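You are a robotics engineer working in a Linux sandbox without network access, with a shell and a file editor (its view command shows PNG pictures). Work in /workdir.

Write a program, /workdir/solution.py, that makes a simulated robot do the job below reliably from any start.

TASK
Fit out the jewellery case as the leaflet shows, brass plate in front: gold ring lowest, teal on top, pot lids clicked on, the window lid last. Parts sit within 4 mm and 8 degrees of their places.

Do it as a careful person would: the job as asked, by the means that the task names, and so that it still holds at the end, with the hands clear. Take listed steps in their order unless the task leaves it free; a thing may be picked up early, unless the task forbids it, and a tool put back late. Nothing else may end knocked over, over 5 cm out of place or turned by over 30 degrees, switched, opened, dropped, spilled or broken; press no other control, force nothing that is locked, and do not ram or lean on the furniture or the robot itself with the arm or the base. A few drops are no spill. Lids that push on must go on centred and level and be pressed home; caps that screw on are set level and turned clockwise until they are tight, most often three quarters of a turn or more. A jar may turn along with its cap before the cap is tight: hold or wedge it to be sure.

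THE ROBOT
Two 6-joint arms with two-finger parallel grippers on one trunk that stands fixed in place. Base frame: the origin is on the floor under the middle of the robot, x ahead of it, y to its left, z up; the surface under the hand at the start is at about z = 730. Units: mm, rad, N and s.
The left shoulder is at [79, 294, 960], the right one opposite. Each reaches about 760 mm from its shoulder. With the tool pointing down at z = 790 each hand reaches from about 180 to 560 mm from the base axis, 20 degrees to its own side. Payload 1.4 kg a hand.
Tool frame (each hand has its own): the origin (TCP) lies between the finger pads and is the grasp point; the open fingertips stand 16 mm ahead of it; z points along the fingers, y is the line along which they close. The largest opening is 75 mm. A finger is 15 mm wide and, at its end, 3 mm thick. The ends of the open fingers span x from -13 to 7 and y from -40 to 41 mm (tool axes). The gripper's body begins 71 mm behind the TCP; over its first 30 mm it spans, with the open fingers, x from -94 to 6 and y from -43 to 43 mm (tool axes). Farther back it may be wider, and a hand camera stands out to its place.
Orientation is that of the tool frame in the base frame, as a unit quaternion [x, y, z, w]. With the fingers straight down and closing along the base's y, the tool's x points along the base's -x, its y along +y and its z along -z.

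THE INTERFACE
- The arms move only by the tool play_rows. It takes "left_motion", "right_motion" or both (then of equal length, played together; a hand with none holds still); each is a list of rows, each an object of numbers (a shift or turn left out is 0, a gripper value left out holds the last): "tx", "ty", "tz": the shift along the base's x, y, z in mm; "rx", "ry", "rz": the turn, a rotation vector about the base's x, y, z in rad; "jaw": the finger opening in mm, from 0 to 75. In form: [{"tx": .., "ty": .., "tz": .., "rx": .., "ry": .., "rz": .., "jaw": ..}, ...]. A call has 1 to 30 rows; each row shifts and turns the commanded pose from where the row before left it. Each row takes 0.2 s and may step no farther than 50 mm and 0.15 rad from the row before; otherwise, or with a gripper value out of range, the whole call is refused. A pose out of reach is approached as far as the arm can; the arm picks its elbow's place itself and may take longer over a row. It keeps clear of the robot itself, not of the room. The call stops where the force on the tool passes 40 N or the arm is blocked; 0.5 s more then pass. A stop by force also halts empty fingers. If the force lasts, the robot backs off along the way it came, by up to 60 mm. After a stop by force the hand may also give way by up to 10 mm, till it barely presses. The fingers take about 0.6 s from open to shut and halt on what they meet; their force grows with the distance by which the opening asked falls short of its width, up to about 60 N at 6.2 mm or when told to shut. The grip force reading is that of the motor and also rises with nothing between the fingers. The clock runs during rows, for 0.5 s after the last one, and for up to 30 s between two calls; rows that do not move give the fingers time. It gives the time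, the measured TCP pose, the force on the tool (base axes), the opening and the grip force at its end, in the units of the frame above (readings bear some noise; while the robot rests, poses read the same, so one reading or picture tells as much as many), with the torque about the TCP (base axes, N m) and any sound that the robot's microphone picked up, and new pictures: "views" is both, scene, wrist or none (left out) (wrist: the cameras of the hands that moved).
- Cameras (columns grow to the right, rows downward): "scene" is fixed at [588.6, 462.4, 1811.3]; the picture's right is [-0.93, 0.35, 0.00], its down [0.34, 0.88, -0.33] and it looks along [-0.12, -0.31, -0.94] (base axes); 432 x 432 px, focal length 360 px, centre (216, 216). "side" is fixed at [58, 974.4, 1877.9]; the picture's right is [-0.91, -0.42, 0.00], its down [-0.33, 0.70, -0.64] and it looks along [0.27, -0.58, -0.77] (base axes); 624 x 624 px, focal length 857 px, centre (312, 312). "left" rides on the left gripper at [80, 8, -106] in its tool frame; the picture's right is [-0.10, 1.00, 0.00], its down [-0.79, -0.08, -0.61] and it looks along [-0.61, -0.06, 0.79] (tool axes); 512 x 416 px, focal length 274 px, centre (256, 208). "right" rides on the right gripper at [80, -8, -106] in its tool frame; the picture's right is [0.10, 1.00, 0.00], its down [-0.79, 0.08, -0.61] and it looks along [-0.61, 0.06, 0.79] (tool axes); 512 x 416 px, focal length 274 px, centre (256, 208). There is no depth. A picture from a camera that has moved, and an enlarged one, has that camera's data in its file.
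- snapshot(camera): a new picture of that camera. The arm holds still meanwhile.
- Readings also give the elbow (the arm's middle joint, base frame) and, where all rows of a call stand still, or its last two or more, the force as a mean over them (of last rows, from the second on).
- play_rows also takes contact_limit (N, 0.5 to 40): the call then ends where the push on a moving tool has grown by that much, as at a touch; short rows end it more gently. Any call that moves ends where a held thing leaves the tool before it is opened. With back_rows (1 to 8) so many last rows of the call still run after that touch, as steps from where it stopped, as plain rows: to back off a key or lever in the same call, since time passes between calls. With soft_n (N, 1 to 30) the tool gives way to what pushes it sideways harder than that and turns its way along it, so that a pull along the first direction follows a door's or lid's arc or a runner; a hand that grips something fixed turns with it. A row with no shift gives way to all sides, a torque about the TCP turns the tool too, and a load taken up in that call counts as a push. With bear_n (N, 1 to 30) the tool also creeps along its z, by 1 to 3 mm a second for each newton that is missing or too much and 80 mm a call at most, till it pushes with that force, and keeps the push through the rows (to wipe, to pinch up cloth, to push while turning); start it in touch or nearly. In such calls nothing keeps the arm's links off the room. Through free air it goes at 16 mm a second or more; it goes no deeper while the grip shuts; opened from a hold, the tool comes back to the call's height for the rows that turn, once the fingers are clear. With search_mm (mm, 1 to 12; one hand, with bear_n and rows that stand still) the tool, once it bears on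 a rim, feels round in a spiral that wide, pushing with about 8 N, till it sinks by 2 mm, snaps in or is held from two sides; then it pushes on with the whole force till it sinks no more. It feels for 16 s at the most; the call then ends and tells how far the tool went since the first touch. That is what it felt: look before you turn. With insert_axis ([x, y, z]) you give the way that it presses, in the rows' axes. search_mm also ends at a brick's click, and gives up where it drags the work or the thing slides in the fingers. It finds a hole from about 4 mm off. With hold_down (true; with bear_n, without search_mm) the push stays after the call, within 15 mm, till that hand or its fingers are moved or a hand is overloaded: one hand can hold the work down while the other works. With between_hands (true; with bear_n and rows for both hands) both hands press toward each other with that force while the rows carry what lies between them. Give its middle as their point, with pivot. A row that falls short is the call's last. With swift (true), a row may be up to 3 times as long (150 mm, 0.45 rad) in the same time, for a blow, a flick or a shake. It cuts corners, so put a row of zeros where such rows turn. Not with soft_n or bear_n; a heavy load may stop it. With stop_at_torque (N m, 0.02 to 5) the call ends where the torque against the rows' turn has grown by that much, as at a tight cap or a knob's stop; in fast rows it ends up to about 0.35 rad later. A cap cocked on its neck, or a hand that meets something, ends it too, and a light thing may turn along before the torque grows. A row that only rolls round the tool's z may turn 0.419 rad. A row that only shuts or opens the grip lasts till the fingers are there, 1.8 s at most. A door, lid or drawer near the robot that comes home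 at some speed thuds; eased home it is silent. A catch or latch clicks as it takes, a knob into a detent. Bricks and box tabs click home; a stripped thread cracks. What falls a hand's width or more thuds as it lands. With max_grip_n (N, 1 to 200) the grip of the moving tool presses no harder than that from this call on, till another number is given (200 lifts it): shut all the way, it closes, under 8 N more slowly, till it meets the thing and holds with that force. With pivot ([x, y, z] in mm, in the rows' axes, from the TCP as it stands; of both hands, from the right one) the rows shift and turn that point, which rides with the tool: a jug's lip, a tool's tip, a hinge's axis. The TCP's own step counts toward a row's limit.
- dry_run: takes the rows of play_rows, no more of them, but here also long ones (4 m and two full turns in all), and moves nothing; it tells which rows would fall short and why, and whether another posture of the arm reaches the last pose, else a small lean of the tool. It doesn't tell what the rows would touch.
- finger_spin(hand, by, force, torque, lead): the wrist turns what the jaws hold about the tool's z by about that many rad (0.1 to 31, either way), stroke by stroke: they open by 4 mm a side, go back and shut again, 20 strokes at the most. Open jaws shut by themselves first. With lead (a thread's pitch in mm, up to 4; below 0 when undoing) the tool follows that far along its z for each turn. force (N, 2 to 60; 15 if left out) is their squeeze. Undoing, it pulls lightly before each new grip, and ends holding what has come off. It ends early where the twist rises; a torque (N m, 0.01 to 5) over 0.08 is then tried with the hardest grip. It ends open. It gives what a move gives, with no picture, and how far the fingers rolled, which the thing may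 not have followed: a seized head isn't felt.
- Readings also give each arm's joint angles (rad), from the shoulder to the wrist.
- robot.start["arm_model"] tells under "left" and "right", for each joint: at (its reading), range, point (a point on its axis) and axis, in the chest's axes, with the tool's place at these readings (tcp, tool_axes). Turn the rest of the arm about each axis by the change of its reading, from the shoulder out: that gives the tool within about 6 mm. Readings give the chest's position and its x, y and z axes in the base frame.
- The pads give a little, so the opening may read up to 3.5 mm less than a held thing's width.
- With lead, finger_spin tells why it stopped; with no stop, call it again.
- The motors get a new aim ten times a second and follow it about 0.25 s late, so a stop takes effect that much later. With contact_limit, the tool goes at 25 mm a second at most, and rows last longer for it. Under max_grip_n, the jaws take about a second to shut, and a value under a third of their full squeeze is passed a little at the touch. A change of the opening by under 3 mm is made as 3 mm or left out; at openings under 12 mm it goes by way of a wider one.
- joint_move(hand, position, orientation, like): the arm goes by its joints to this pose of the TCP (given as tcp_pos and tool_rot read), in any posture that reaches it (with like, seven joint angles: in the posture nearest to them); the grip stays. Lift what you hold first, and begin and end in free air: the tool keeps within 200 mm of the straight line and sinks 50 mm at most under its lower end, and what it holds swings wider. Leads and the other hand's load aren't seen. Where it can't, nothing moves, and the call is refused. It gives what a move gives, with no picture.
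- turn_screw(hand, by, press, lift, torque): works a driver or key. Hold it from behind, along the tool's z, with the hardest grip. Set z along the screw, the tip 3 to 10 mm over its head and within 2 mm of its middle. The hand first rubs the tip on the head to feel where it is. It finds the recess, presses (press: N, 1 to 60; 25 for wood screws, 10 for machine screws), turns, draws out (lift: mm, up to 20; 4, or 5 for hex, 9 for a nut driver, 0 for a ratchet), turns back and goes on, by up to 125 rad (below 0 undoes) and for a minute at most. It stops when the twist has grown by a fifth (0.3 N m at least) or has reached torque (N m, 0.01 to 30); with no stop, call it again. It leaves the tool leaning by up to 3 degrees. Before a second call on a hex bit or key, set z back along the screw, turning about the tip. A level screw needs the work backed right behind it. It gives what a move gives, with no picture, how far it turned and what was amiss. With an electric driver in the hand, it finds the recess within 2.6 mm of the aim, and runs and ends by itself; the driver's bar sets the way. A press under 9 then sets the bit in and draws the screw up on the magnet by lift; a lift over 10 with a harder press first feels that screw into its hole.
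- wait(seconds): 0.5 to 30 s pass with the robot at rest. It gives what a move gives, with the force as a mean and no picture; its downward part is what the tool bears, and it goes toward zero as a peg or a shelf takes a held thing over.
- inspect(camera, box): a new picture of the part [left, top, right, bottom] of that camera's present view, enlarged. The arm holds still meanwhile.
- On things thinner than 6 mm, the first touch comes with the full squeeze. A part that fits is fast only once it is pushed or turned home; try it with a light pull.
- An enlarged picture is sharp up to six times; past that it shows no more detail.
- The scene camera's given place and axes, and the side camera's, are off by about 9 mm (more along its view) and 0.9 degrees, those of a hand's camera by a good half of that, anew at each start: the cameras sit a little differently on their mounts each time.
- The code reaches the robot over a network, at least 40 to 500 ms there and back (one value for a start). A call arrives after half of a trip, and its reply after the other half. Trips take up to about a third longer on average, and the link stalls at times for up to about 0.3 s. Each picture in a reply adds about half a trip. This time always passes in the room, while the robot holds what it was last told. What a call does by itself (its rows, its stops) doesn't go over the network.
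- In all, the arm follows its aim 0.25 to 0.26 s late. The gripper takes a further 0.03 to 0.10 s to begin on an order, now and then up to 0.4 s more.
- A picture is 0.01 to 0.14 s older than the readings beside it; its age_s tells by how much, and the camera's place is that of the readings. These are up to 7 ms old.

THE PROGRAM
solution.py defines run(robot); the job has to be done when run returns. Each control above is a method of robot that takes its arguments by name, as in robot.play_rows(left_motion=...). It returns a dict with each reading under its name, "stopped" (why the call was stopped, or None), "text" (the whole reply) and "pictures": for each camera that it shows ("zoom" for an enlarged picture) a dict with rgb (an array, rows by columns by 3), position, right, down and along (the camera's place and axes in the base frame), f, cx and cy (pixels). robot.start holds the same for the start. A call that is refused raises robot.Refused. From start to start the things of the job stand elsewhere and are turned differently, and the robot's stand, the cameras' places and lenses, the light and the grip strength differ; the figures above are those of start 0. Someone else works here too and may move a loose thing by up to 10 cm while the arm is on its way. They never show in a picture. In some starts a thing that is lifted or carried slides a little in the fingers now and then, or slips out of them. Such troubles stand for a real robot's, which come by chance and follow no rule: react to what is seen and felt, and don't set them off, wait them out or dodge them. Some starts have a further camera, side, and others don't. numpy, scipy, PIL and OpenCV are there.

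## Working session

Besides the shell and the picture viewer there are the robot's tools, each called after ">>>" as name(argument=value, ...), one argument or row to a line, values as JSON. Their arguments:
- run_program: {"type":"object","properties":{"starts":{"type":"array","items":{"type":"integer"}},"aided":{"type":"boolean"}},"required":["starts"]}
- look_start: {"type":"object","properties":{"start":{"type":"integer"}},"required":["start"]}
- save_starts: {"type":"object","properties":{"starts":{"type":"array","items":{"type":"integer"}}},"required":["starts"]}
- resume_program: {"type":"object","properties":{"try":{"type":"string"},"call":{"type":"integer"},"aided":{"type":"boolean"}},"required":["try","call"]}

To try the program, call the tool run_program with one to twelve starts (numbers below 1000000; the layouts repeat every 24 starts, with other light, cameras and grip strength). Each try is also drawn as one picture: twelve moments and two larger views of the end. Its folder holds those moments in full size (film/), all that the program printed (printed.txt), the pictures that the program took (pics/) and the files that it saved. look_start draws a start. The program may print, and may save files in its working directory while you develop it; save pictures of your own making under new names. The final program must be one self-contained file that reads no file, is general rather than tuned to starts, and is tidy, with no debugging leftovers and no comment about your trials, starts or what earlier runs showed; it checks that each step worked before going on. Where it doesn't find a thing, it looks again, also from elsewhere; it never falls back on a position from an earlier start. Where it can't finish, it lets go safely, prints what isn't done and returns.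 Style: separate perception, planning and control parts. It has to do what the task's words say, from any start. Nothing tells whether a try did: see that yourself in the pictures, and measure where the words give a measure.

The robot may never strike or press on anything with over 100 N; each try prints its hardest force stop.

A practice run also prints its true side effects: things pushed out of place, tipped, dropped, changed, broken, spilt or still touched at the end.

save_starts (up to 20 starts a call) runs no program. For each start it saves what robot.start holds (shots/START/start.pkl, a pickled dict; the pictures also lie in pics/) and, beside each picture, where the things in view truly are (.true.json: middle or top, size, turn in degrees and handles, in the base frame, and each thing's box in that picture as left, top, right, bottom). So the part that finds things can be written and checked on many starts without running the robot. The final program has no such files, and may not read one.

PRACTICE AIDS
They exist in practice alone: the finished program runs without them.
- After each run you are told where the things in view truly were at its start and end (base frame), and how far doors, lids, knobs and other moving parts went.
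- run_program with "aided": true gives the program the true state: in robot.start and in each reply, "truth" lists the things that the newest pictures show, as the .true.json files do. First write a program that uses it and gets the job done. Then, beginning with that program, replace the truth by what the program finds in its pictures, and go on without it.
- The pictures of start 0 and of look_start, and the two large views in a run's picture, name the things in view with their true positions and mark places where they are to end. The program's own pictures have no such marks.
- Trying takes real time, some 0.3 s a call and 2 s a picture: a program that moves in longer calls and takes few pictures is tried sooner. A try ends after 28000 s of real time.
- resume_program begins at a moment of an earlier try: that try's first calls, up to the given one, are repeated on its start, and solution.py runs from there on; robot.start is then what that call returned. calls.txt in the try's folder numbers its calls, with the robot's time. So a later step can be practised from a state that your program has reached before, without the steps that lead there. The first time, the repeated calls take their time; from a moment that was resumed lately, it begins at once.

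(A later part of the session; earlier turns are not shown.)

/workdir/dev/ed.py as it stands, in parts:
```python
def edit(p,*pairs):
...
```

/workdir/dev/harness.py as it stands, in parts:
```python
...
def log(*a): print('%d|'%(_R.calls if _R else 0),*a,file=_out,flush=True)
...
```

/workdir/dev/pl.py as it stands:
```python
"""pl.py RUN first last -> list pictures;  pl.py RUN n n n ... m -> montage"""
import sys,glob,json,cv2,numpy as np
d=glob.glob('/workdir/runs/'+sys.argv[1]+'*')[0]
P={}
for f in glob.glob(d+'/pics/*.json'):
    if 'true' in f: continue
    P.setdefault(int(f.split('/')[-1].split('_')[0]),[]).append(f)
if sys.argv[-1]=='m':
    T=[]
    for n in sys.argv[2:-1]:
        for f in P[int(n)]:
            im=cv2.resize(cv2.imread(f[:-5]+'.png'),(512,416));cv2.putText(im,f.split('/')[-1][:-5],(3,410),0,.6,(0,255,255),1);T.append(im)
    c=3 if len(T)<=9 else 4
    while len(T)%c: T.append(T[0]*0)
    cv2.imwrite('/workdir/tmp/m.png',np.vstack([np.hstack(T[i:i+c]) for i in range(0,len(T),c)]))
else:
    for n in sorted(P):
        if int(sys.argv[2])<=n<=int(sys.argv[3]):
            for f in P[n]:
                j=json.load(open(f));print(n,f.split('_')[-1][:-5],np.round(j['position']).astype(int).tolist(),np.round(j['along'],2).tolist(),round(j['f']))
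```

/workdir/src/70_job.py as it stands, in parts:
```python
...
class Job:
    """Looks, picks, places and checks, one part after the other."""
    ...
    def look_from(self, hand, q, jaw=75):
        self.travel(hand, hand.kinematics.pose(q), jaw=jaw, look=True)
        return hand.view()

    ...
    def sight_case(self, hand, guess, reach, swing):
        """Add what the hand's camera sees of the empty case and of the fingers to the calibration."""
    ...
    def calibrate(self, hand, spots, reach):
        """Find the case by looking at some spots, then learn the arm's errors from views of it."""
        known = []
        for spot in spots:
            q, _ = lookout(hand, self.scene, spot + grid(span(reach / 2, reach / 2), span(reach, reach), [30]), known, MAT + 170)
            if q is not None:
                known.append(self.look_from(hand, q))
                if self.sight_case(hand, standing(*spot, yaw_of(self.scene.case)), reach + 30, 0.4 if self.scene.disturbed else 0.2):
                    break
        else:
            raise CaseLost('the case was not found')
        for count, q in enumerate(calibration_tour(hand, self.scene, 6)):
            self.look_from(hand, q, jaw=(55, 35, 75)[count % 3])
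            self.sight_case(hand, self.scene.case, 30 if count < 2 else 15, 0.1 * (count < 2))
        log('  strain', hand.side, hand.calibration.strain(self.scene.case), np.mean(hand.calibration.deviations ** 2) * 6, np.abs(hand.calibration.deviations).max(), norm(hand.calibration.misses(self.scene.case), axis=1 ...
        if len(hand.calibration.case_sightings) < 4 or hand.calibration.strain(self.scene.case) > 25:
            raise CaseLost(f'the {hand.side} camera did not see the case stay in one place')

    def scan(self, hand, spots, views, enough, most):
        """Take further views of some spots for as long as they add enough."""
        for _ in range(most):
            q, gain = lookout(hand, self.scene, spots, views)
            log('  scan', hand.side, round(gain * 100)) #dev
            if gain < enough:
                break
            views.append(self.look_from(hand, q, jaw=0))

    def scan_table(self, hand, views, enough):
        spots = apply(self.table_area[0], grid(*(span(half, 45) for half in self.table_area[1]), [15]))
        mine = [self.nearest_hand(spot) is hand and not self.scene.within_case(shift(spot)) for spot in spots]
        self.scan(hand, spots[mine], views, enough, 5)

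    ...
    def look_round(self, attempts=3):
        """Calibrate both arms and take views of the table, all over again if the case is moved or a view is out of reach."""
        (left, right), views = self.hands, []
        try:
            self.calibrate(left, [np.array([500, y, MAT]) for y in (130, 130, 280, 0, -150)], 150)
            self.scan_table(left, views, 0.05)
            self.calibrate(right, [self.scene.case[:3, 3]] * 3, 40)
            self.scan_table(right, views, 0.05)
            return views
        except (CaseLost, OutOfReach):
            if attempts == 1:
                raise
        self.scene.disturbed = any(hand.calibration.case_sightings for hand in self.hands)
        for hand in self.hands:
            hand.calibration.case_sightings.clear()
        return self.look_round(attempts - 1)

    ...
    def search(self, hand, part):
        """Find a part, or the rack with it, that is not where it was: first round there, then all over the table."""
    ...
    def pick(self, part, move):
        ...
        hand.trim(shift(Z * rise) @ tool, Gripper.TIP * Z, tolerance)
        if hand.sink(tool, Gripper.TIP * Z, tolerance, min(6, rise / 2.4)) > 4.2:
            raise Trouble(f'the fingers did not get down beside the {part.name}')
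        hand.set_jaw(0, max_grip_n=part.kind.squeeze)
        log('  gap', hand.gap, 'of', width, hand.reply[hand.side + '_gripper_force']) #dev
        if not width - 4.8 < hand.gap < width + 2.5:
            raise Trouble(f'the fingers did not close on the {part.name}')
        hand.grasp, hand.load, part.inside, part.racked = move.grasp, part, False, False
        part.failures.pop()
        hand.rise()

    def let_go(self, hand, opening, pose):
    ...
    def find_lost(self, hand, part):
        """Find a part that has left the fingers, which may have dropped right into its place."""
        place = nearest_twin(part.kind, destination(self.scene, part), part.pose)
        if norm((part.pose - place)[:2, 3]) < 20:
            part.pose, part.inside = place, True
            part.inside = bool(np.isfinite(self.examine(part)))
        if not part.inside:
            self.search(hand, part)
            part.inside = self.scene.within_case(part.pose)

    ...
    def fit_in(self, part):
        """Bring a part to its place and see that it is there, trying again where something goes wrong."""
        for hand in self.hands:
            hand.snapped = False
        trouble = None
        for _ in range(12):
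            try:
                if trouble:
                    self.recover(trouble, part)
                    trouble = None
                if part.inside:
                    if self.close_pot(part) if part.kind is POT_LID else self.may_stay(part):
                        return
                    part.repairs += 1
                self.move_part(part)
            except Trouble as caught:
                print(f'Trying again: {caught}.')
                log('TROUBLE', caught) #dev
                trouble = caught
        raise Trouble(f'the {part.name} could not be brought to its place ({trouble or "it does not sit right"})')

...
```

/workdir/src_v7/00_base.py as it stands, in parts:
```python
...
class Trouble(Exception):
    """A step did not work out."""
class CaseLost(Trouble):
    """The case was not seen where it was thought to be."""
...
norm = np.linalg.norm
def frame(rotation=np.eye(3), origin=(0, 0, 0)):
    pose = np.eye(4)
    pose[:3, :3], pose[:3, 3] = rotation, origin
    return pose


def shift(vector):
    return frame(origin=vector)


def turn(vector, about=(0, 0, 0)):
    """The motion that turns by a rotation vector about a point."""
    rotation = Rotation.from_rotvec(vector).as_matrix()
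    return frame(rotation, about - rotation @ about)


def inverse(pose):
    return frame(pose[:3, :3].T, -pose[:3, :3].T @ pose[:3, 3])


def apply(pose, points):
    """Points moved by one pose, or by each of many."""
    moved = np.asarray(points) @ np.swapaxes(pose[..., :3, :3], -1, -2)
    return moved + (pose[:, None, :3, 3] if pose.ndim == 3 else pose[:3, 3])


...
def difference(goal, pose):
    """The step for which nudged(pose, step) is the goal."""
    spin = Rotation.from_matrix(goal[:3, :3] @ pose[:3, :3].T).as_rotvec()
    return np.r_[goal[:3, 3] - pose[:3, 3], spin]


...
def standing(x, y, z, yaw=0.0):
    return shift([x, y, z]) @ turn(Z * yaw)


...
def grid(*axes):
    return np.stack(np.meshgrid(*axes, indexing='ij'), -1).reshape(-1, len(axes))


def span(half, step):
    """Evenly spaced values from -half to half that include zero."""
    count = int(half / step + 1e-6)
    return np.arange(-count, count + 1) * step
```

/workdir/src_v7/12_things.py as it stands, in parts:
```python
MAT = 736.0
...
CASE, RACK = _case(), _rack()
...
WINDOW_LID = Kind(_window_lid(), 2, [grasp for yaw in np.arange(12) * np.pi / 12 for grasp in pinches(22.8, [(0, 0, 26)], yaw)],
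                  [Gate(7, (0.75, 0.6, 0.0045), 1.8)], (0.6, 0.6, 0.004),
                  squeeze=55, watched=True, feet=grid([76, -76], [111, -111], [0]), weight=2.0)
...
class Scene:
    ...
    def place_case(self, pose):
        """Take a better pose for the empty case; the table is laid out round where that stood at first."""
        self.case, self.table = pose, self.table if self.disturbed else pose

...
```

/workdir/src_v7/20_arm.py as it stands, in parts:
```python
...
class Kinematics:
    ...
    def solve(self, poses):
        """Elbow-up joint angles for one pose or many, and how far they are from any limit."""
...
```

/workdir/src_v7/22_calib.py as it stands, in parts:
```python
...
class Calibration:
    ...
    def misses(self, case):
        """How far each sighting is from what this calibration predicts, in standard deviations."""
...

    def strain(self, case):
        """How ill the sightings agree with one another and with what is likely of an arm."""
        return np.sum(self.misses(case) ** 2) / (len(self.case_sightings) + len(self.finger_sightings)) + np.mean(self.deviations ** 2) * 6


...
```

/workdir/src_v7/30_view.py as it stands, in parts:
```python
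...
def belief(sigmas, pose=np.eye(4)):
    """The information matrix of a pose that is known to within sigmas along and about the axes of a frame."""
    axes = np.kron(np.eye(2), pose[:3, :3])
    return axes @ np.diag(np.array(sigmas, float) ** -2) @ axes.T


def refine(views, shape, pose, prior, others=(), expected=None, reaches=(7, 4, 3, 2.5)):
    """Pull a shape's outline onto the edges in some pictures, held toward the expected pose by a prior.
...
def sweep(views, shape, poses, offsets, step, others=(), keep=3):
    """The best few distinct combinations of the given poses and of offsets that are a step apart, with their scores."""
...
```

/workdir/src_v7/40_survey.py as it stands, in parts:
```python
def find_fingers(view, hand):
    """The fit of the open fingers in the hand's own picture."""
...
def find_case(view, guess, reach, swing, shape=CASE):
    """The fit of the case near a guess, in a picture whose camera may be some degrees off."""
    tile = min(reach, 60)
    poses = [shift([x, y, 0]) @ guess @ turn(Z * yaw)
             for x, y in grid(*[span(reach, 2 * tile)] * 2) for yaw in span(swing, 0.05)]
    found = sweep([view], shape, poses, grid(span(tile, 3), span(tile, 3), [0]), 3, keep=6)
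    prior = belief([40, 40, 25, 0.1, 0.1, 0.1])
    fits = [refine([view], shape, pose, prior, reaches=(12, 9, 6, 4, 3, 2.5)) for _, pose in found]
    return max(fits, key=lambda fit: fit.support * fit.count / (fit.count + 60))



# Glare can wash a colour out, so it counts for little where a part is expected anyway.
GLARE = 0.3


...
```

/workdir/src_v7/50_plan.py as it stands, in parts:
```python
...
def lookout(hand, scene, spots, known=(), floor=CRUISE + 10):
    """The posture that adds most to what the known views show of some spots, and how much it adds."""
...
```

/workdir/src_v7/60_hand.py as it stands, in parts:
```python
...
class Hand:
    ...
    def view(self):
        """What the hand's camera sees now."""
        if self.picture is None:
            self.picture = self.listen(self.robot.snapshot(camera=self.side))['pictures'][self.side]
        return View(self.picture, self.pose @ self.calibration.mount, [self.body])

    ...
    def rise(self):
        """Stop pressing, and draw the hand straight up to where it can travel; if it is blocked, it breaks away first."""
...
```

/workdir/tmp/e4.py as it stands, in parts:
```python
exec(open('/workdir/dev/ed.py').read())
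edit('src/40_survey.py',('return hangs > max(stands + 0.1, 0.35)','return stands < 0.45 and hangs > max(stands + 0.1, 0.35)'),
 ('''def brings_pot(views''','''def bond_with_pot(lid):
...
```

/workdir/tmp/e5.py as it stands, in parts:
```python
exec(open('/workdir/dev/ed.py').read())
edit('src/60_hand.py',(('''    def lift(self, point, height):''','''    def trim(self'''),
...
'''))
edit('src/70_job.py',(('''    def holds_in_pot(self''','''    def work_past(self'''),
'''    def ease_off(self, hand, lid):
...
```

View /workdir/tmp/m236.png

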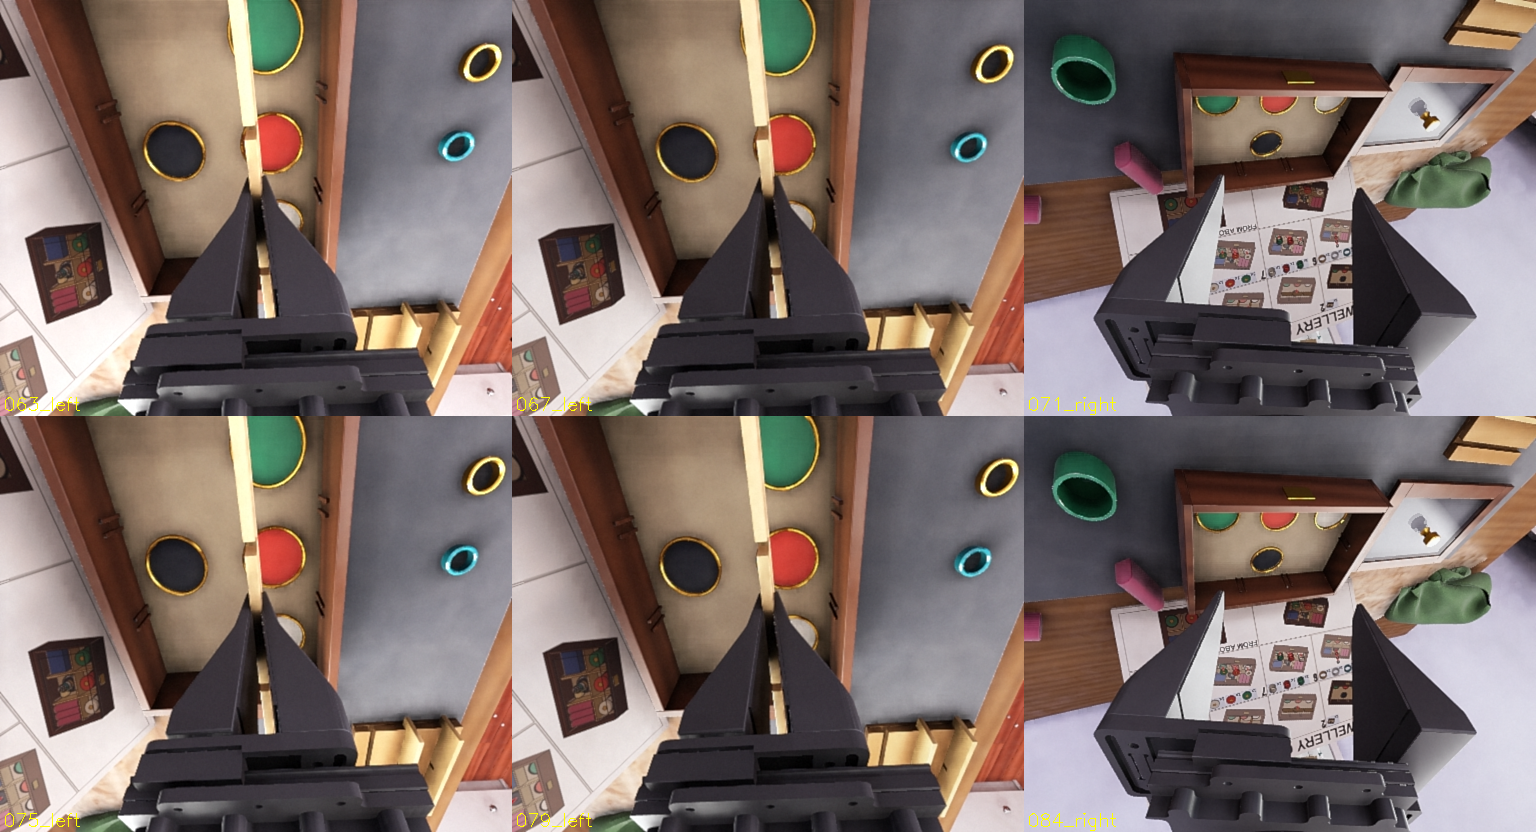

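View /workdir/tmp/m237.png

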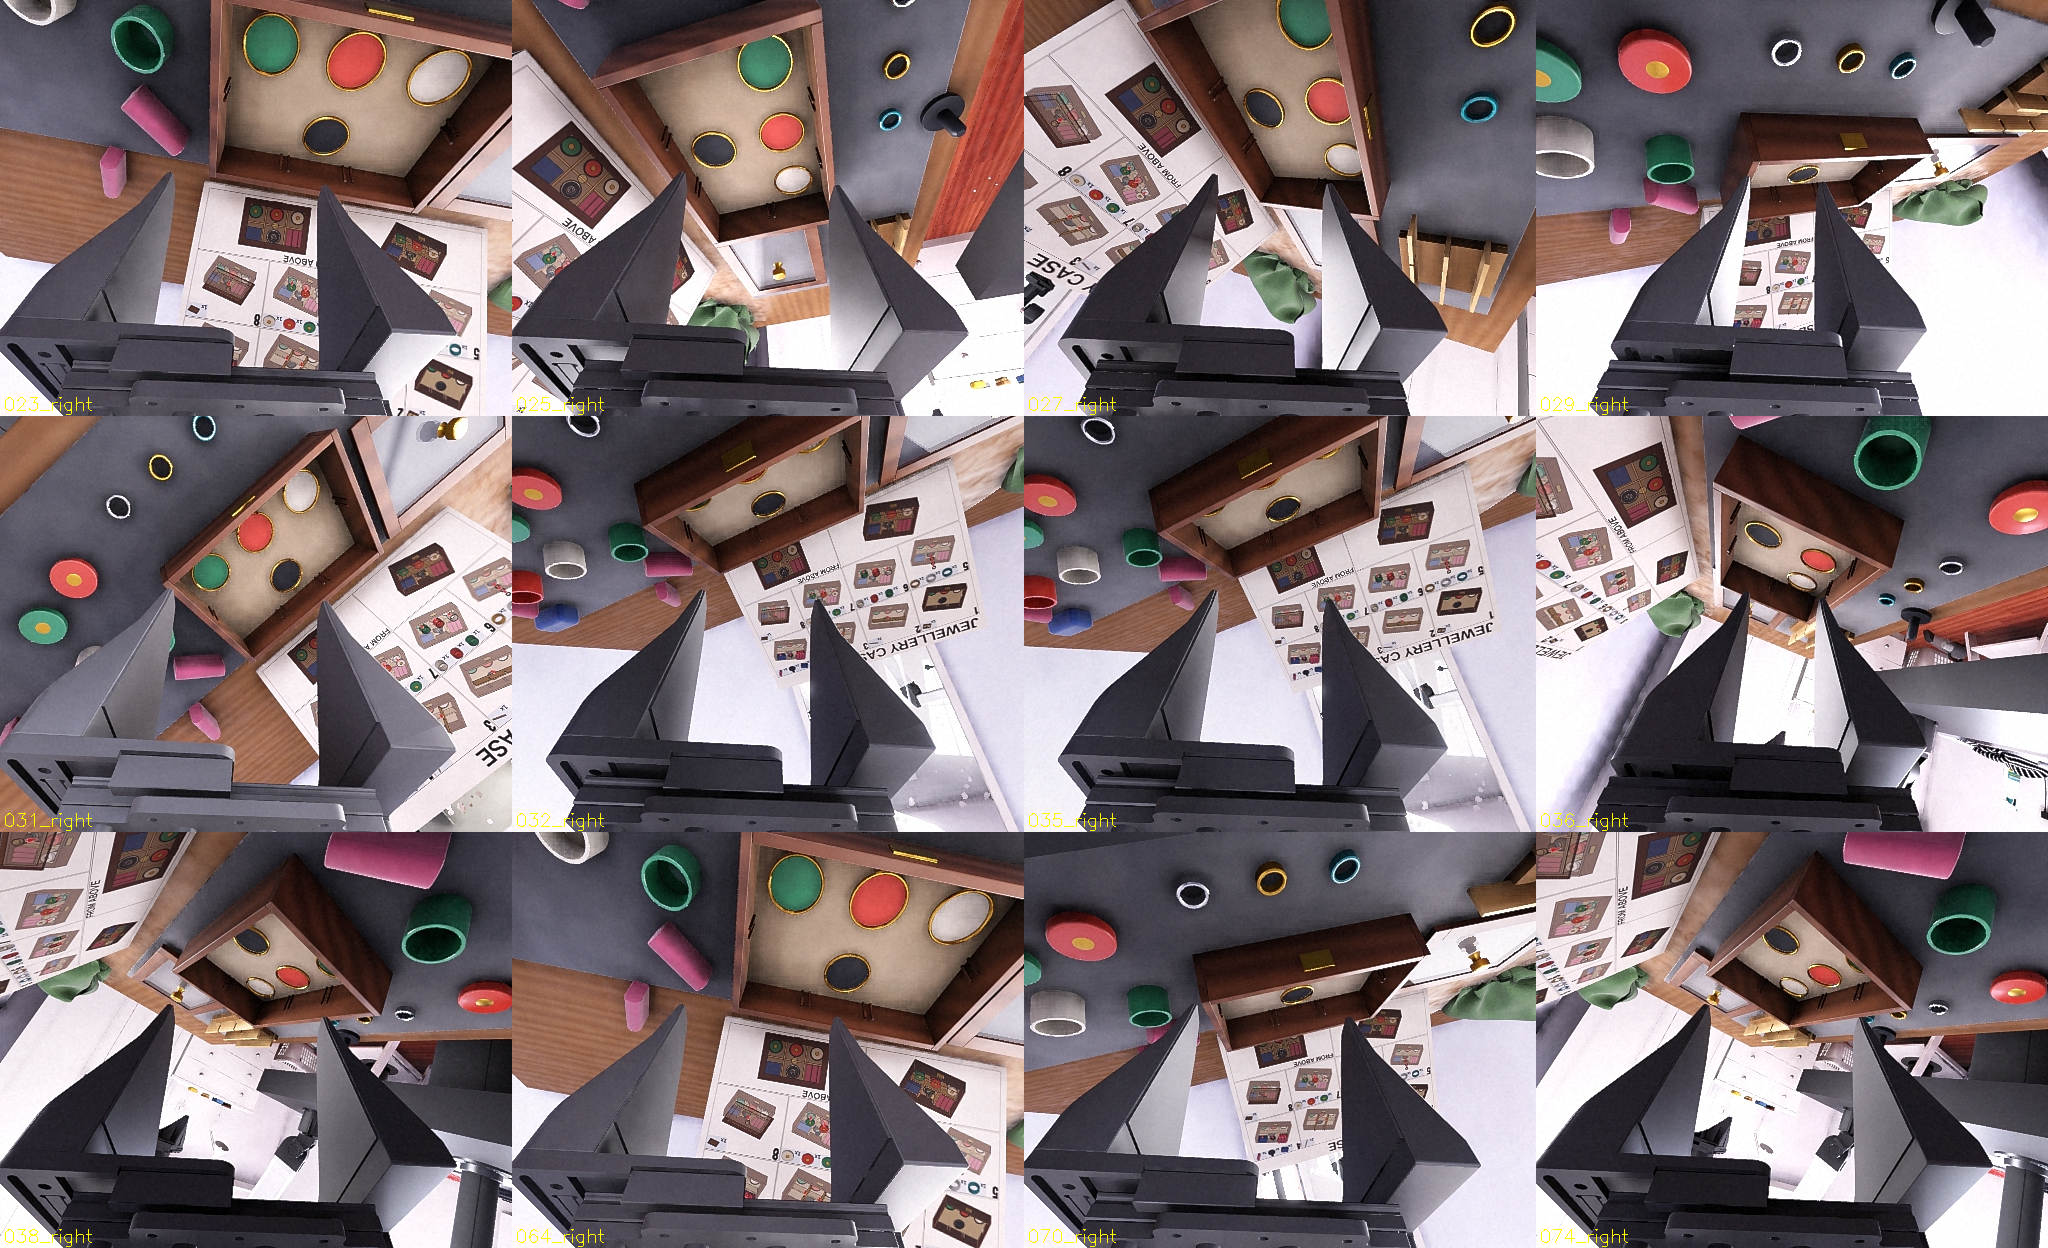

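>>> save_starts(
  starts=[236,237,227],
)

```text
shots/236: start.pkl, pics/000_scene.true.json, pics/000_right.true.json, pics/000_left.true.json, pics/000_side.true.json
shots/237: start.pkl, pics/000_scene.true.json, pics/000_right.true.json, pics/000_left.true.json, pics/000_side.true.json
shots/227: start.pkl, pics/000_scene.true.json, pics/000_right.true.json, pics/000_left.true.json, pics/000_side.true.json
```

```bash
cd /workdir && cat > tmp/rc.py <<'E'
import sys;N=int(sys.argv[1]);NUMS=[int(a) for a in sys.argv[2:]];sys.argv=['x'];__name__='x'
exec(open('/workdir/dev/lib.py').read())
st=pickle.load(open(f'/workdir/shots/{N}/start.pkl','rb'))
class R: start=st
job=Job(R);H={h.side:h for h in job.hands}
def load(n):
    f=[f for f in glob.glob(f'/workdir/runs/047_start{N}/pics/{n:03d}_*.json') if 'true' not in f][0];j=json.load(open(f));side=f.split('_')[-1][:-5]
    j['rgb']=cv2.imread(f[:-5]+'.png')[:,:,::-1].copy();h=H[side]
    cam=frame(Rotation.from_matrix(np.array([j['right'],j['down'],j['along']]).T).as_matrix(),j['position'])
    m=h.kinematics.solve(cam@inverse(h.calibration.nominal))[0];h.slack=np.sign(m-h.motor);h.motor=m;h.picture=j;h.reply=dict(st)
    best=None
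    for gap in (75,55,35,0):
        h.reply[side+'_finger_gap']=gap;s=find_fingers(h.view(),h).support
        if best is None or s>best[0]: best=(s,gap)
    h.reply[side+'_finger_gap']=best[1];return h
first=True
for n in NUMS:
    h=load(n);k=len(h.calibration.case_sightings);print(n,h.gap,end=' ')
    job.sight_case(h,standing(500,130,MAT) if first else job.scene.case,180 if first else 70 if k==0 else 30,0.2 if k==0 else .1);first=False
for h in job.hands:
    c=h.calibration;print(h.side,'strain %.1f dev %.1f max %.1f'%(c.strain(job.scene.case),np.mean(c.deviations**2)*6,np.abs(c.deviations).max()),len(c.case_sightings),norm(c.misses(job.scene.case),axis=1));print(c.deviations.reshape(4,6))
print(job.scene.case[:3,3])
E
(python3 tmp/rc.py 236 2 4 6 8 10 12 13 26 28 30 32 33 35 36 38 > tmp/r1.txt 2>&1 & python3 tmp/rc.py 237 2 4 6 8 9 11 12 14 23 25 27 29 31 35 36 38 > tmp/r2.txt 2>&1; wait); cat tmp/r1.txt tmp/r2.txt; python3 dev/pl.py 047_start227 1085 1125
```

```text
2 75   sight left 75 78 608 [139.7  59.6 -10. ]
4 55   sight left 85 76 546 [-2.   1.1 -0.8]
6 35   sight left 79 74 723 [-2.6  0.9 -4.1]
8 75   sight left 77 75 446 [-0.2 -0.9 -2. ]
10 55   sight left 86 78 503 [-2.2 -1.9 -2.7]
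12 35   sight left 68 71 701 [-1.3 -1.6  0.2]
13 75   sight left 85 79 530 [-0.9  1.  -0.9]
26 75   sight right 87 84 659 [29.6 19.9 -7.7]
28 55   sight right 76 82 506 [ 2.  -1.5  1.9]
30 35   sight right 85 81 475 [0.6 0.3 0.5]
32 75   sight right 80 79 509 [-1.1  0.6  0.6]
33 55   sight right 82 81 500 [-0.6 -0.4 -1.9]
35 35   sight right 89 76 705 [1.  1.5 1.1]
36 75   sight right 85 79 587 [-0.1  1.9  0.1]
38 0   sight right 40 83 171 [-5.4 -0.4 -1.7]
left strain 8.2 dev 3.0 max 2.2 7 [1.6 4.  3.4 4.  3.1 2.4 2.2 0.8 1.2 0.7 0.7 1.1 0.8 1. ]
[[ 2.2 -0.3  0.3 -0.5  0.3 -0.2]
 [ 0.  -1.3 -0.7  0.2 -1.   0. ]
 [-0.2 -0.8  0.2  0.8 -1.2  0.4]
 [-0.2 -0.2  0.2 -0.   0.6 -0. ]]
right strain 8.0 dev 4.7 max 1.9 8 [2.3 3.  1.2 2.9 2.4 1.3 2.9 2.3 0.6 1.1 0.6 0.3 1.3 0.9 0.5]
[[ 1.7 -0.3 -0.2  0.4  0.6 -0.5]
 [ 0.  -0.3 -0.5  1.1 -0.5 -0. ]
 [ 0.2  1.1  0.1  0.9  0.3  0. ]
 [ 1.9 -1.4 -1.9  1.  -0.1 -0.9]]
[555.  196.4 733.5]
2 75   sight left 85 84 516 [ 47.6 -31.3  -1.6]
4 55   sight left 88 84 617 [-0. -1.  0.]
6 35   sight left 84 85 675 [-1.2 -0.7  0.1]
8 75   sight left 84 76 776 [-3.7  1.4 -2.3]
9 55   sight left 80 84 721 [-0.6 -1.1  0. ]
11 35   sight left 80 81 503 [ 0.1  0.3 -1.9]
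12 75   sight left 87 85 430 [ 1.3 -2.9  1.6]
14 0   sight left 64 78 238 [ 1.9  2.2 -0.8]
23 75   sight right 89 45 823 [32.  50.5 19.6]
25 75   sight right 85 55 784 [37.7 44.2 22.9]
27 55   sight right 89 82 669 [-14.3  -9.1   3.5]
29 35   sight right 83 82 335 [ 8.6 11.2 26.3]
31 75   sight right 87 83 746 [-2.8  2.   0.1]
35 55   sight right 83 87 517 [-0.2  1.5  5.6]
36 35   sight right 85 83 510 [-0.8 -1.2 -2.3]
38 75   sight right 92 82 577 [-0.8  1.  -0.4]
left strain 10.7 dev 4.2 max 2.2 8 [3.6 1.6 2.2 2.2 3.5 3.3 4.3 2.2 1.  0.9 0.9 1.  0.9 1.1 1.1 5. ]
[[-2.2 -0.7 -0.1  0.6 -0.2  1.1]
 [ 0.  -0.4 -0.1  0.9 -0.   0. ]
 [-0.4 -0.3 -1.5 -1.3 -1.2 -0.2]
 [ 0.1  0.   0.2 -0.4  1.5 -0.7]]
right strain 85.6 dev 14.8 max 3.8 7 [25.1 18.2  6.9  2.9  5.   2.3  3.1  0.7  0.7  0.3  0.8  0.7  0.7  0.8  0.6]
[[-2.7  1.7  1.1  3.5 -0.8 -0.5]
 [-0.  -3.8 -1.7 -3.   1.2  0. ]
 [-0.5 -0.8  0.8  0.2 -1.3 -0.3]
 [-0.2  1.2  0.8  0.4  1.1 -0. ]]
[426.9  94.7 736.6]
1095 left [428, 288, 1083] [0.15, -0.4, -0.91] 274
1096 zoom [428, 288, 1083] [0.15, -0.4, -0.91] 381
1098 left [409, 144, 1020] [0.32, 0.77, -0.55] 274
1099 zoom [409, 144, 1020] [0.32, 0.77, -0.55] 304
1100 left [401, 296, 941] [0.27, -0.54, -0.79] 274
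1104 left [400, 297, 961] [0.27, -0.54, -0.8] 274
1117 left [427, 286, 1084] [0.13, -0.39, -0.91] 274
1118 zoom [427, 286, 1084] [0.13, -0.39, -0.91] 381
1119 left [434, 430, 1003] [0.14, -0.85, -0.5] 274
1120 zoom [434, 430, 1003] [0.14, -0.85, -0.5] 387
1122 left [403, 146, 936] [0.25, 0.59, -0.77] 274
1125 left [403, 149, 951] [0.25, 0.58, -0.77] 274
```

```bash
cd /workdir && python3 dev/pl.py 047_start227 1060 1094; L=$(python3 dev/pl.py 047_start227 1060 1096 | awk '{print $1}' | tail -9 | tr '\n' ' '); python3 dev/pl.py 047_start227 $L m; sed '/^first=True/,$d' tmp/rc.py > tmp/rc2.py; cat >> tmp/rc2.py <<'E'
G=standing(444,108,MAT)
def fc(view,guess,reach,swing,heights,keep):
    tile=min(reach,60)
    poses=[shift([x,y,0])@guess@turn(Z*yaw) for x,y in grid(*[span(reach,2*tile)]*2) for yaw in span(swing,.05)]
    found=sweep([view],CASE,poses,grid(span(tile,3),span(tile,3),heights),3,keep=keep)
    prior=belief([40,40,25,.1,.1,.1])
    fits=[refine([view],CASE,pose,prior,reaches=(12,9,6,4,3,2.5)) for _,pose in found]
    return max(fits,key=lambda fit:fit.support*fit.count/(fit.count+60))
for n in NUMS:
    h=load(n);v=h.view()
    for a in [(70,.2,[0],6),(120,.2,[0],6),(70,.2,[-20,0,20],6)]:
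        t=time.time();f=fc(v,G,*a);print(n,a,round(f.support*100),f.count,difference(f.pose,G)*[1,1,1,57,57,57],'%.1fs'%(time.time()-t),flush=True)
E
(timeout 50 python3 tmp/rc2.py 237 23 25 > tmp/r1.txt 2>&1 & timeout 50 python3 tmp/rc2.py 237 64 96 > tmp/r2.txt 2>&1; wait); cat tmp/r1.txt tmp/r2.txt
```

```text
1060 left [431, 337, 1058] [0.11, -0.58, -0.81] 274
1061 zoom [431, 337, 1058] [0.11, -0.58, -0.81] 381
1062 left [361, 252, 940] [0.57, -0.21, -0.79] 274
1065 left [362, 252, 959] [0.57, -0.21, -0.79] 274
1076 left [429, 282, 1080] [0.14, -0.4, -0.91] 274
1077 zoom [429, 282, 1080] [0.14, -0.4, -0.91] 381
1079 left [407, 140, 1018] [0.32, 0.76, -0.56] 274
1080 zoom [407, 140, 1018] [0.32, 0.76, -0.56] 304
1081 left [362, 194, 939] [0.56, 0.26, -0.79] 274
1084 left [362, 191, 959] [0.57, 0.26, -0.78] 274
23 (70, 0.2, [0], 6) 45 838 [22.7 52.1 21.8  6.2 -3.6  0.2] 0.8s
23 (120, 0.2, [0], 6) 46 864 [30.3 55.7 14.3  4.4 -6.9 -2.2] 2.3s
23 (70, 0.2, [-20, 0, 20], 6) 55 847 [23.5 51.5 22.4  6.7 -5.  -1.2] 1.1s
25 (70, 0.2, [0], 6) 54 754 [27.8 49.8 20.7  2.6 -8.  -2.5] 0.9s
25 (120, 0.2, [0], 6) 54 754 [27.8 49.8 20.7  2.6 -8.  -2.5] 2.4s
25 (70, 0.2, [-20, 0, 20], 6) 79 789 [27.2 45.6 24.3  5.4 -8.  -2.4] 1.2s
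64 (70, 0.2, [0], 6) 46 843 [22.  48.  21.7  2.7 -6.9 -5.6] 0.9s
64 (120, 0.2, [0], 6) 89 167 [-139.8   55.8   -4.9    3.4   -5.6   -2.9] 2.1s
64 (70, 0.2, [-20, 0, 20], 6) 82 875 [19.6 50.  23.5  6.  -8.  -2.1] 1.6s
96 (70, 0.2, [0], 6) 53 842 [24.3 49.2 24.2  4.9 -4.3 -2.3] 1.0s
96 (120, 0.2, [0], 6) 87 171 [-136.8   54.8   -5.6    1.3   -5.7   -3.7] 2.2s
96 (70, 0.2, [-20, 0, 20], 6) 56 846 [25.6 50.1 23.6  6.3 -5.4 -1.6] 1.3s
```

View /workdir/tmp/m.png

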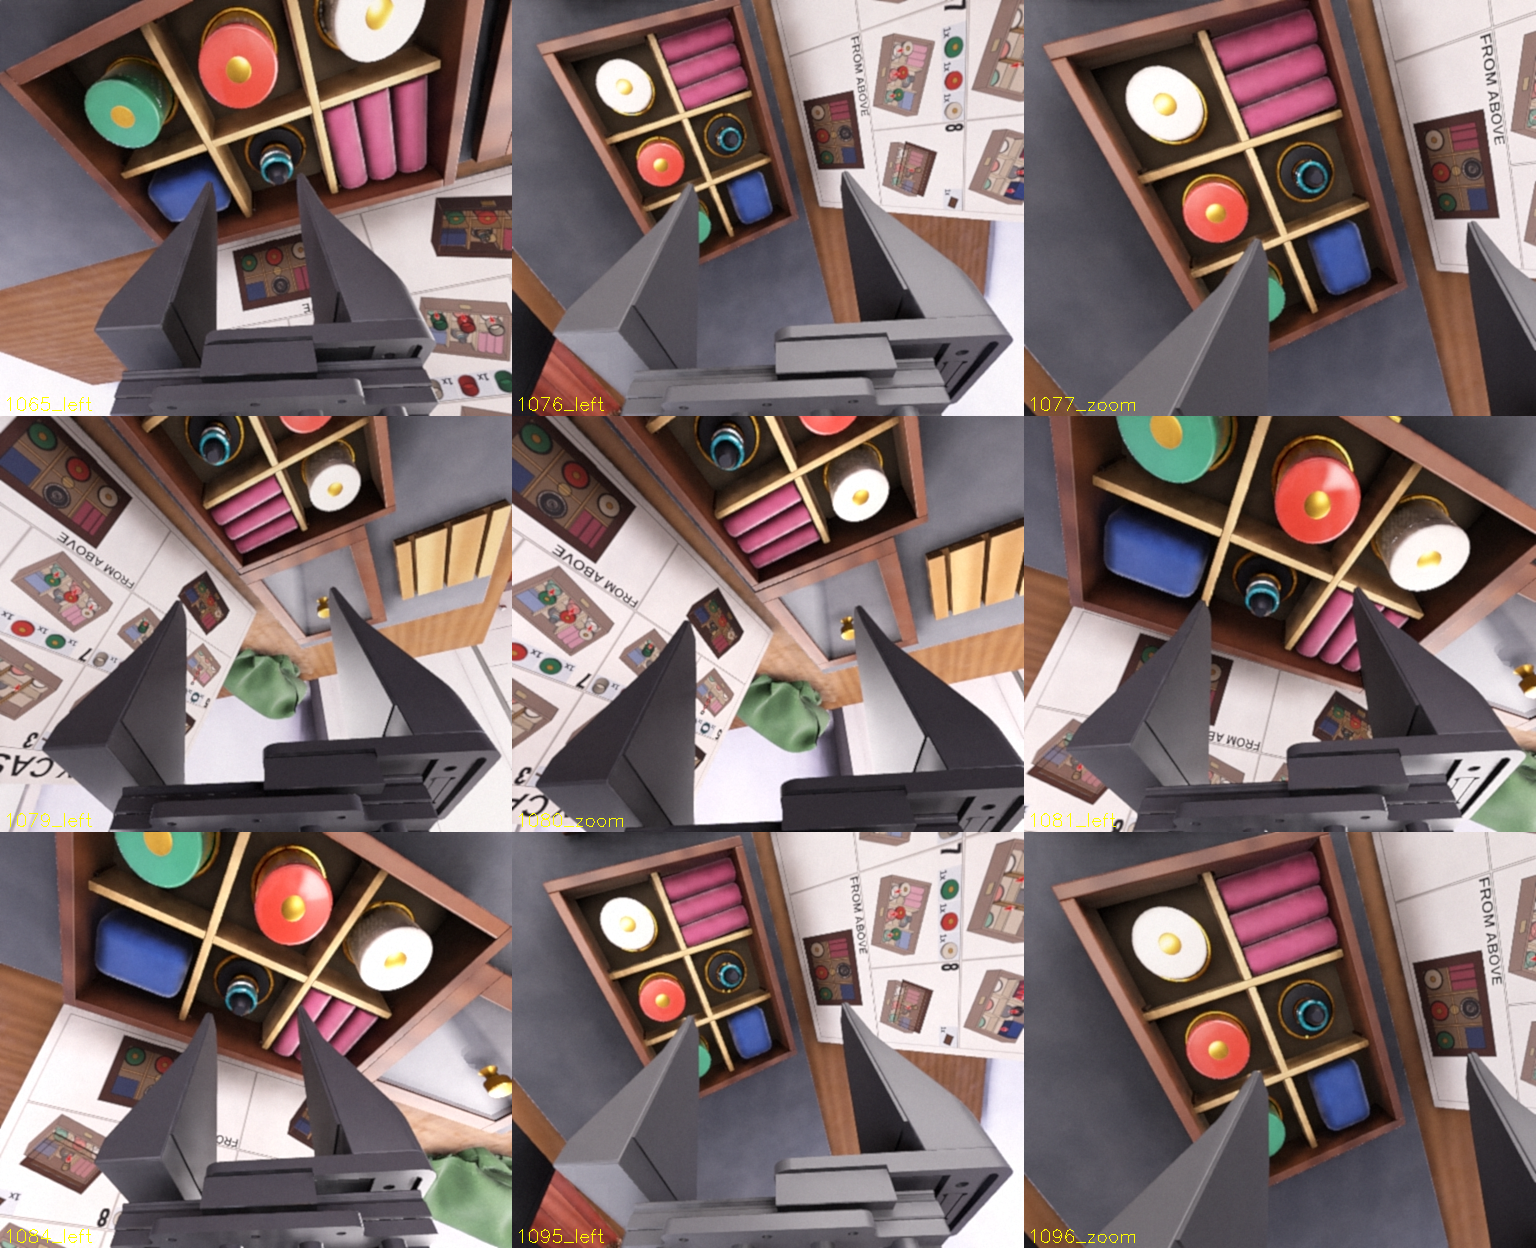

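```bash
cd /workdir && python3 - <<'E'
exec(open('/workdir/dev/ed.py').read())
edit('src/40_survey.py',
("""    fits = [refine([view], shape, pose, prior, reaches=(12, 9, 6, 4, 3, 2.5)) for _, pose in found]
    return max(fits, key=lambda fit: fit.support * fit.count / (fit.count + 60))
""","""    fits = [refine([view], shape, pose, prior, reaches=(12, 9, 6, 4, 3, 2.5)) for _, pose in found]
    for _ in range(3):
        unsettled = [fit for fit in fits[-6:] if fit.support < 0.68]
        if max(fits, key=lambda fit: fit.support * fit.count).support >= 0.68:
            break
        fits += [refine([view], shape, fit.pose, prior, reaches=(16, 12, 9, 6, 4, 3, 2.5)) for fit in unsettled]
    return max(fits, key=lambda fit: fit.support * fit.count / (fit.count + 60))
"""))
edit('src/22_calib.py',
("    def strain(self, case):",'''    def drop_stray(self, case):
        """Forget the sighting of the case that agrees least with the others, if it is far out; tells whether it was."""
        misses = norm(self.misses(case)[:len(self.case_sightings)], axis=1)
        if misses.max() > 12:
            del self.case_sightings[misses.argmax()]
        return misses.max() > 12

    def strain(self, case):'''))
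edit('src/70_job.py',
("        log('  strain', hand.side,","""        if len(hand.calibration.case_sightings) > 5 and hand.calibration.drop_stray(self.scene.case):
            self.scene.place_case(calibrate([each.calibration for each in self.hands], self.scene.case))
        log('  strain', hand.side,"""),
("    def scan(self, hand,",'''    def confirm_case(self, hand):
        """Make sure that a calibrated hand still sees the case in its place, or the other would take a move for its own error."""
        q, _ = lookout(hand, self.scene, apply(self.scene.case, grid(span(60, 60), span(90, 90), [30])), (), MAT + 170)
        fit = find_case(self.look_from(hand, q), self.scene.case, 15, 0.05)
        log('  confirm', round(fit.support * 100), fit.count, difference(fit.pose, self.scene.case)) #dev
        if fit.support < 0.5 or norm((fit.pose - self.scene.case)[:2, 3]) > 8:
            raise CaseLost('the case was moved while the arms were calibrated')

    def scan(self, hand,'''),
("""            self.scan_table(right, views, 0.05)
""","""            self.scan_table(right, views, 0.05)
            self.confirm_case(left)
"""),
("""        part.failures.pop()
        hand.rise()
""","""        part.origin = part.pose
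        hand.rise()
        if not hand.holding:
            raise Trouble(f'the {part.name} has slipped out as it was lifted')
        part.failures.pop()
"""),
("""        if norm((part.pose - place)[:2, 3]) < 20:
            part.pose, part.inside = place, True
""","""        near = norm((part.pose - place)[:2, 3]) < 20
        if near and part.kind is WINDOW_LID:
            # The rim of the open case looks like the frame of its lid, so the table is searched first.
            part.pose = part.origin
            with contextlib.suppress(Trouble):
                return self.search(hand, part)
        if near:
            part.pose, part.inside = place, True
"""),
("for _ in range(12):\n            try:","for _ in range(15):\n            try:"))
E
sed -n '/^class Part/,/^class Scene/p' src/12_things.py; tail -22 dev/harness.py; sed -n '/^def find_parts/,/^def /p;/^def surroundings/,/^def /p' src/40_survey.py
(python3 tmp/rc.py 237 2 4 6 8 9 11 12 23 25 27 29 31 35 36 38 > tmp/r1.txt 2>&1 & python3 tmp/rc.py 237 78 80 81 82 85 86 87 96 98 100 101 102 104 105 106 > tmp/r2.txt 2>&1; wait); grep -v "^ *\[" tmp/r1.txt tmp/r2.txt | cut -c11-
```

```text
class Part:
    """One part: where it belongs in the case, and where it was last seen."""

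    def __init__(self, name, kind, colour, place, onto=()):
        self.name, self.kind, self.shape, self.colour, self.place, self.onto = name, kind, kind.shape, colour, place, onto
        self.pose, self.failures, self.repairs = None, [], 0
        self.inside = self.racked = self.stuck = False
        # Where a pot lid's pot was, in the lid's frame, when the two last touched.
        self.bond = None

    @property
    def body(self):
        return Body(self.shape, self.pose)


def leaflet_steps():
    """All parts, in the order in which the leaflet puts them in."""
    across = np.pi / 2
    parts = [Part('long divider', LONG_DIVIDER, 'pine', standing(0, 0, FLOOR, across))]
    parts += [Part('short divider', SHORT_DIVIDER, 'pine', standing(0, y, FLOOR)) for y in (-CROSSING, CROSSING)]
    post = Part('ring post', POST, 'black', standing(*POST_SEAT, FLOOR))
    parts += [Part('pillow', PILLOW, 'blue', standing(CELL_X, -CELL_Y, FLOOR, across)), post]
    parts += [Part('ring roll', ROLL, 'pink', standing(CELL_X, CELL_Y + y, FLOOR)) for y in (22, -21.3, 0.3)]
    parts += [Part(f'{colour} ring', RING, colour, standing(*POST_SEAT, FLOOR + 7.5 + 9 * level), [post])
              for level, colour in enumerate(('gold', 'silver', 'teal'))]
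    pots = [Part(f'{colour} pot', POT, colour, standing(*seat, FLOOR)) for colour, seat in list(POT_SEATS.items())[::-1]]
    parts += pots + [Part(f'{pot.name} lid', POT_LID, pot.colour, shift(26 * Z) @ pot.place, [pot]) for pot in pots]
    return parts + [Part('window lid', WINDOW_LID, 'walnut', standing(0, 0, RIM - 7))]


class Scene:
    log('=== %d %s  sim %d real %d cpu %d'%(k,part.name,_R.time,time.time()-_t0,time.process_time()))
    _R.mark=_R.calls
    if k>=STOP: raise Stop
def run(robot):
    global _R,_J
    st=pickle.loads(zlib.decompress(base64.b64decode(STATE))) if STATE else None
    if st:
        for p in st['start']['pictures'].values(): p['rgb']=np.zeros((416,512,3),np.uint8)
    _R=Proxy(robot,st['start'] if st else robot.start,st['calls'] if st else 0);_J=job=Job(_R)
    if st:
        job.scene=scene_from(st['scene']);job.busy={h for h,b in zip(job.hands,st['busy']) if b}
        for h,d in zip(job.hands,st['hands']):
            h.motor,h.aim,h.slack,h.reply,h.picture=d['motor'],d['aim'],d['slack'],d['reply'],None;h.command=d.get('command',h.kinematics.pose(d['aim']));h.calibration.adopt(d['dev']);h.kicks=d.get('kicks',h.kicks);h.heading=d.get('heading',STILL);h.friction.terms,h.friction.spread=d['terms'],d['spread']
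    try:
        if 'experiment' in globals(): experiment(job)
        else:
            try: job.do()
            except Trouble as t: log('GIVE UP',t);print('GIVE UP',t)
            job.withdraw()
    except Stop: print('dev stop')
    except Exception: log(traceback.format_exc());print(traceback.format_exc()[-300:])
    log('END sim %d real %d cpu %d'%(_R.time,time.time()-_t0,time.process_time()));pickle.dump(_kept,open('kept.pkl','wb'));pickle.dump(_hops,open('hops.pkl','wb'))
def surroundings(pose):
    """The area of the table, as a pose and half sizes, into which a thing may have been moved."""
    return standing(*pose[:2, 3], MAT, np.arctan2(pose[1, 0], pose[0, 0])), (120, 120)


def view_worth(views, points, others):
def find_parts(views, scene, parts, area, swing=np.pi, anywhere=False):
    """Give those of the parts a pose that the views show in an area of the table (or even in the case); returns the others."""
    for part in parts:
        part.pose = None
    others, finds = [Body(CASE, scene.case)], []
    for _, alike in itertools.groupby(parts, lambda part: (part.kind, part.colour)):
        alike = list(alike)
        finds += [(score, pose, alike) for score, pose in candidates(views, alike[0], area, swing, others, 2 + 2 * len(alike) * len(alike[0].kind.rests))]
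    for score, pose, alike in sorted(finds, key=lambda item: -item[0]):
        if alike: log('  find', alike[0].name, round(score * 100), pose[:3, 3], round(tilt_of(pose) / DEG)) #dev
        if alike and score > 0.42 and overlap(alike[0], pose, scene.bodies()) < 0.2 and (anywhere or not scene.within_case(pose)):
            alike.pop(0).pose = pose
    return [part for part in parts if part.pose is None]


def fit_case(views, scene, others=(), but=None, reach=12):
:2 75   sight left 85 84 516 [ 47.6 -31.3  -1.6]
:4 55   sight left 88 84 617 [-0. -1.  0.]
:6 35   sight left 84 85 675 [-1.2 -0.7  0.1]
:8 75   sight left 84 76 776 [-3.7  1.4 -2.3]
:9 55   sight left 80 84 721 [-0.6 -1.1  0. ]
:11 35   sight left 80 81 503 [ 0.1  0.3 -1.9]
:12 75   sight left 87 85 430 [ 1.3 -2.9  1.6]
:23 75   sight right 89 81 880 [27.5 48.2 25.4]
:25 75   sight right 86 79 788 [ 4.6 -0.4  2.5]
:27 55   sight right 89 82 672 [ -8.1 -13.8  -7.2]
:29 35   sight right 83 32 504 [-13.7  -0.   -3. ]
:31 75   sight right 86 83 745 [11.2  7.5 16.3]
:35 55   sight right 81 87 514 [ 1.7 -3.7  5.1]
:36 35   sight right 85 83 509 [4.9 0.1 2.5]
:38 75   sight right 92 82 577 [-2.9 -0.8 -3.8]
:left strain 9.3 dev 4.2 max 1.9 7 [2.9 1.8 1.7 2.4 3.7 3.7 4.4 1.  1.  0.8 0.7 0.5 0.9 0.9]
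:right strain 62.0 dev 10.5 max 3.6 7 [ 4.5  7.  24.6  3.5  6.4  1.4  6.   1.   1.   0.8  0.8  1.   1.2  1.1  1.1]
:78 75   sight left 79 86 438 [ 48.7 -31.2  -3.7]
:80 55   sight left 78 84 847 [-1.9  0.3 -1.1]
:81 35   sight left 87 84 528 [ 1.  -1.   1.6]
:82 75   sight left 85 81 594 [ 0.2 -1.   0.1]
:85 55   sight left 82 83 711 [-1.7 -0.2 -1.5]
:86 35   sight left 81 80 715 [-3.6  0.3 -1.7]
:87 75   sight left 86 81 537 [-0.3 -0.7 -1.1]
:96 75   sight right 89 83 878 [27.1 47.6 25.4]
:98 55   sight right 90 22 429 [-17.4  51.9 -41.7]
:100 55   sight right 89 80 761 [15.7  3.6  7. ]
:101 35   sight right 88 36 784 [-49.  -13.8  -2.6]
:102 75   sight right 89 86 454 [ -3.9 -12.8   2.2]
:104 55   sight right 84 81 547 [-2.1 -6.8 -1.9]
:105 35   sight right 78 84 827 [-3.2 -1.5 -0.4]
:106 75   sight right 92 82 594 [ 0.3  0.4 -0.5]
:left strain 9.0 dev 3.6 max 1.7 7 [1.8 2.1 1.1 4.9 2.4 4.1 3.9 1.  0.5 0.9 0.6 0.8 0.7 1.1]
:right strain 58.5 dev 21.0 max 4.2 6 [ 5.3 19.3  4.3  7.5  3.6  5.5  0.9  0.7  0.6  0.7  0.8  1.1  0.5  0.9]
```

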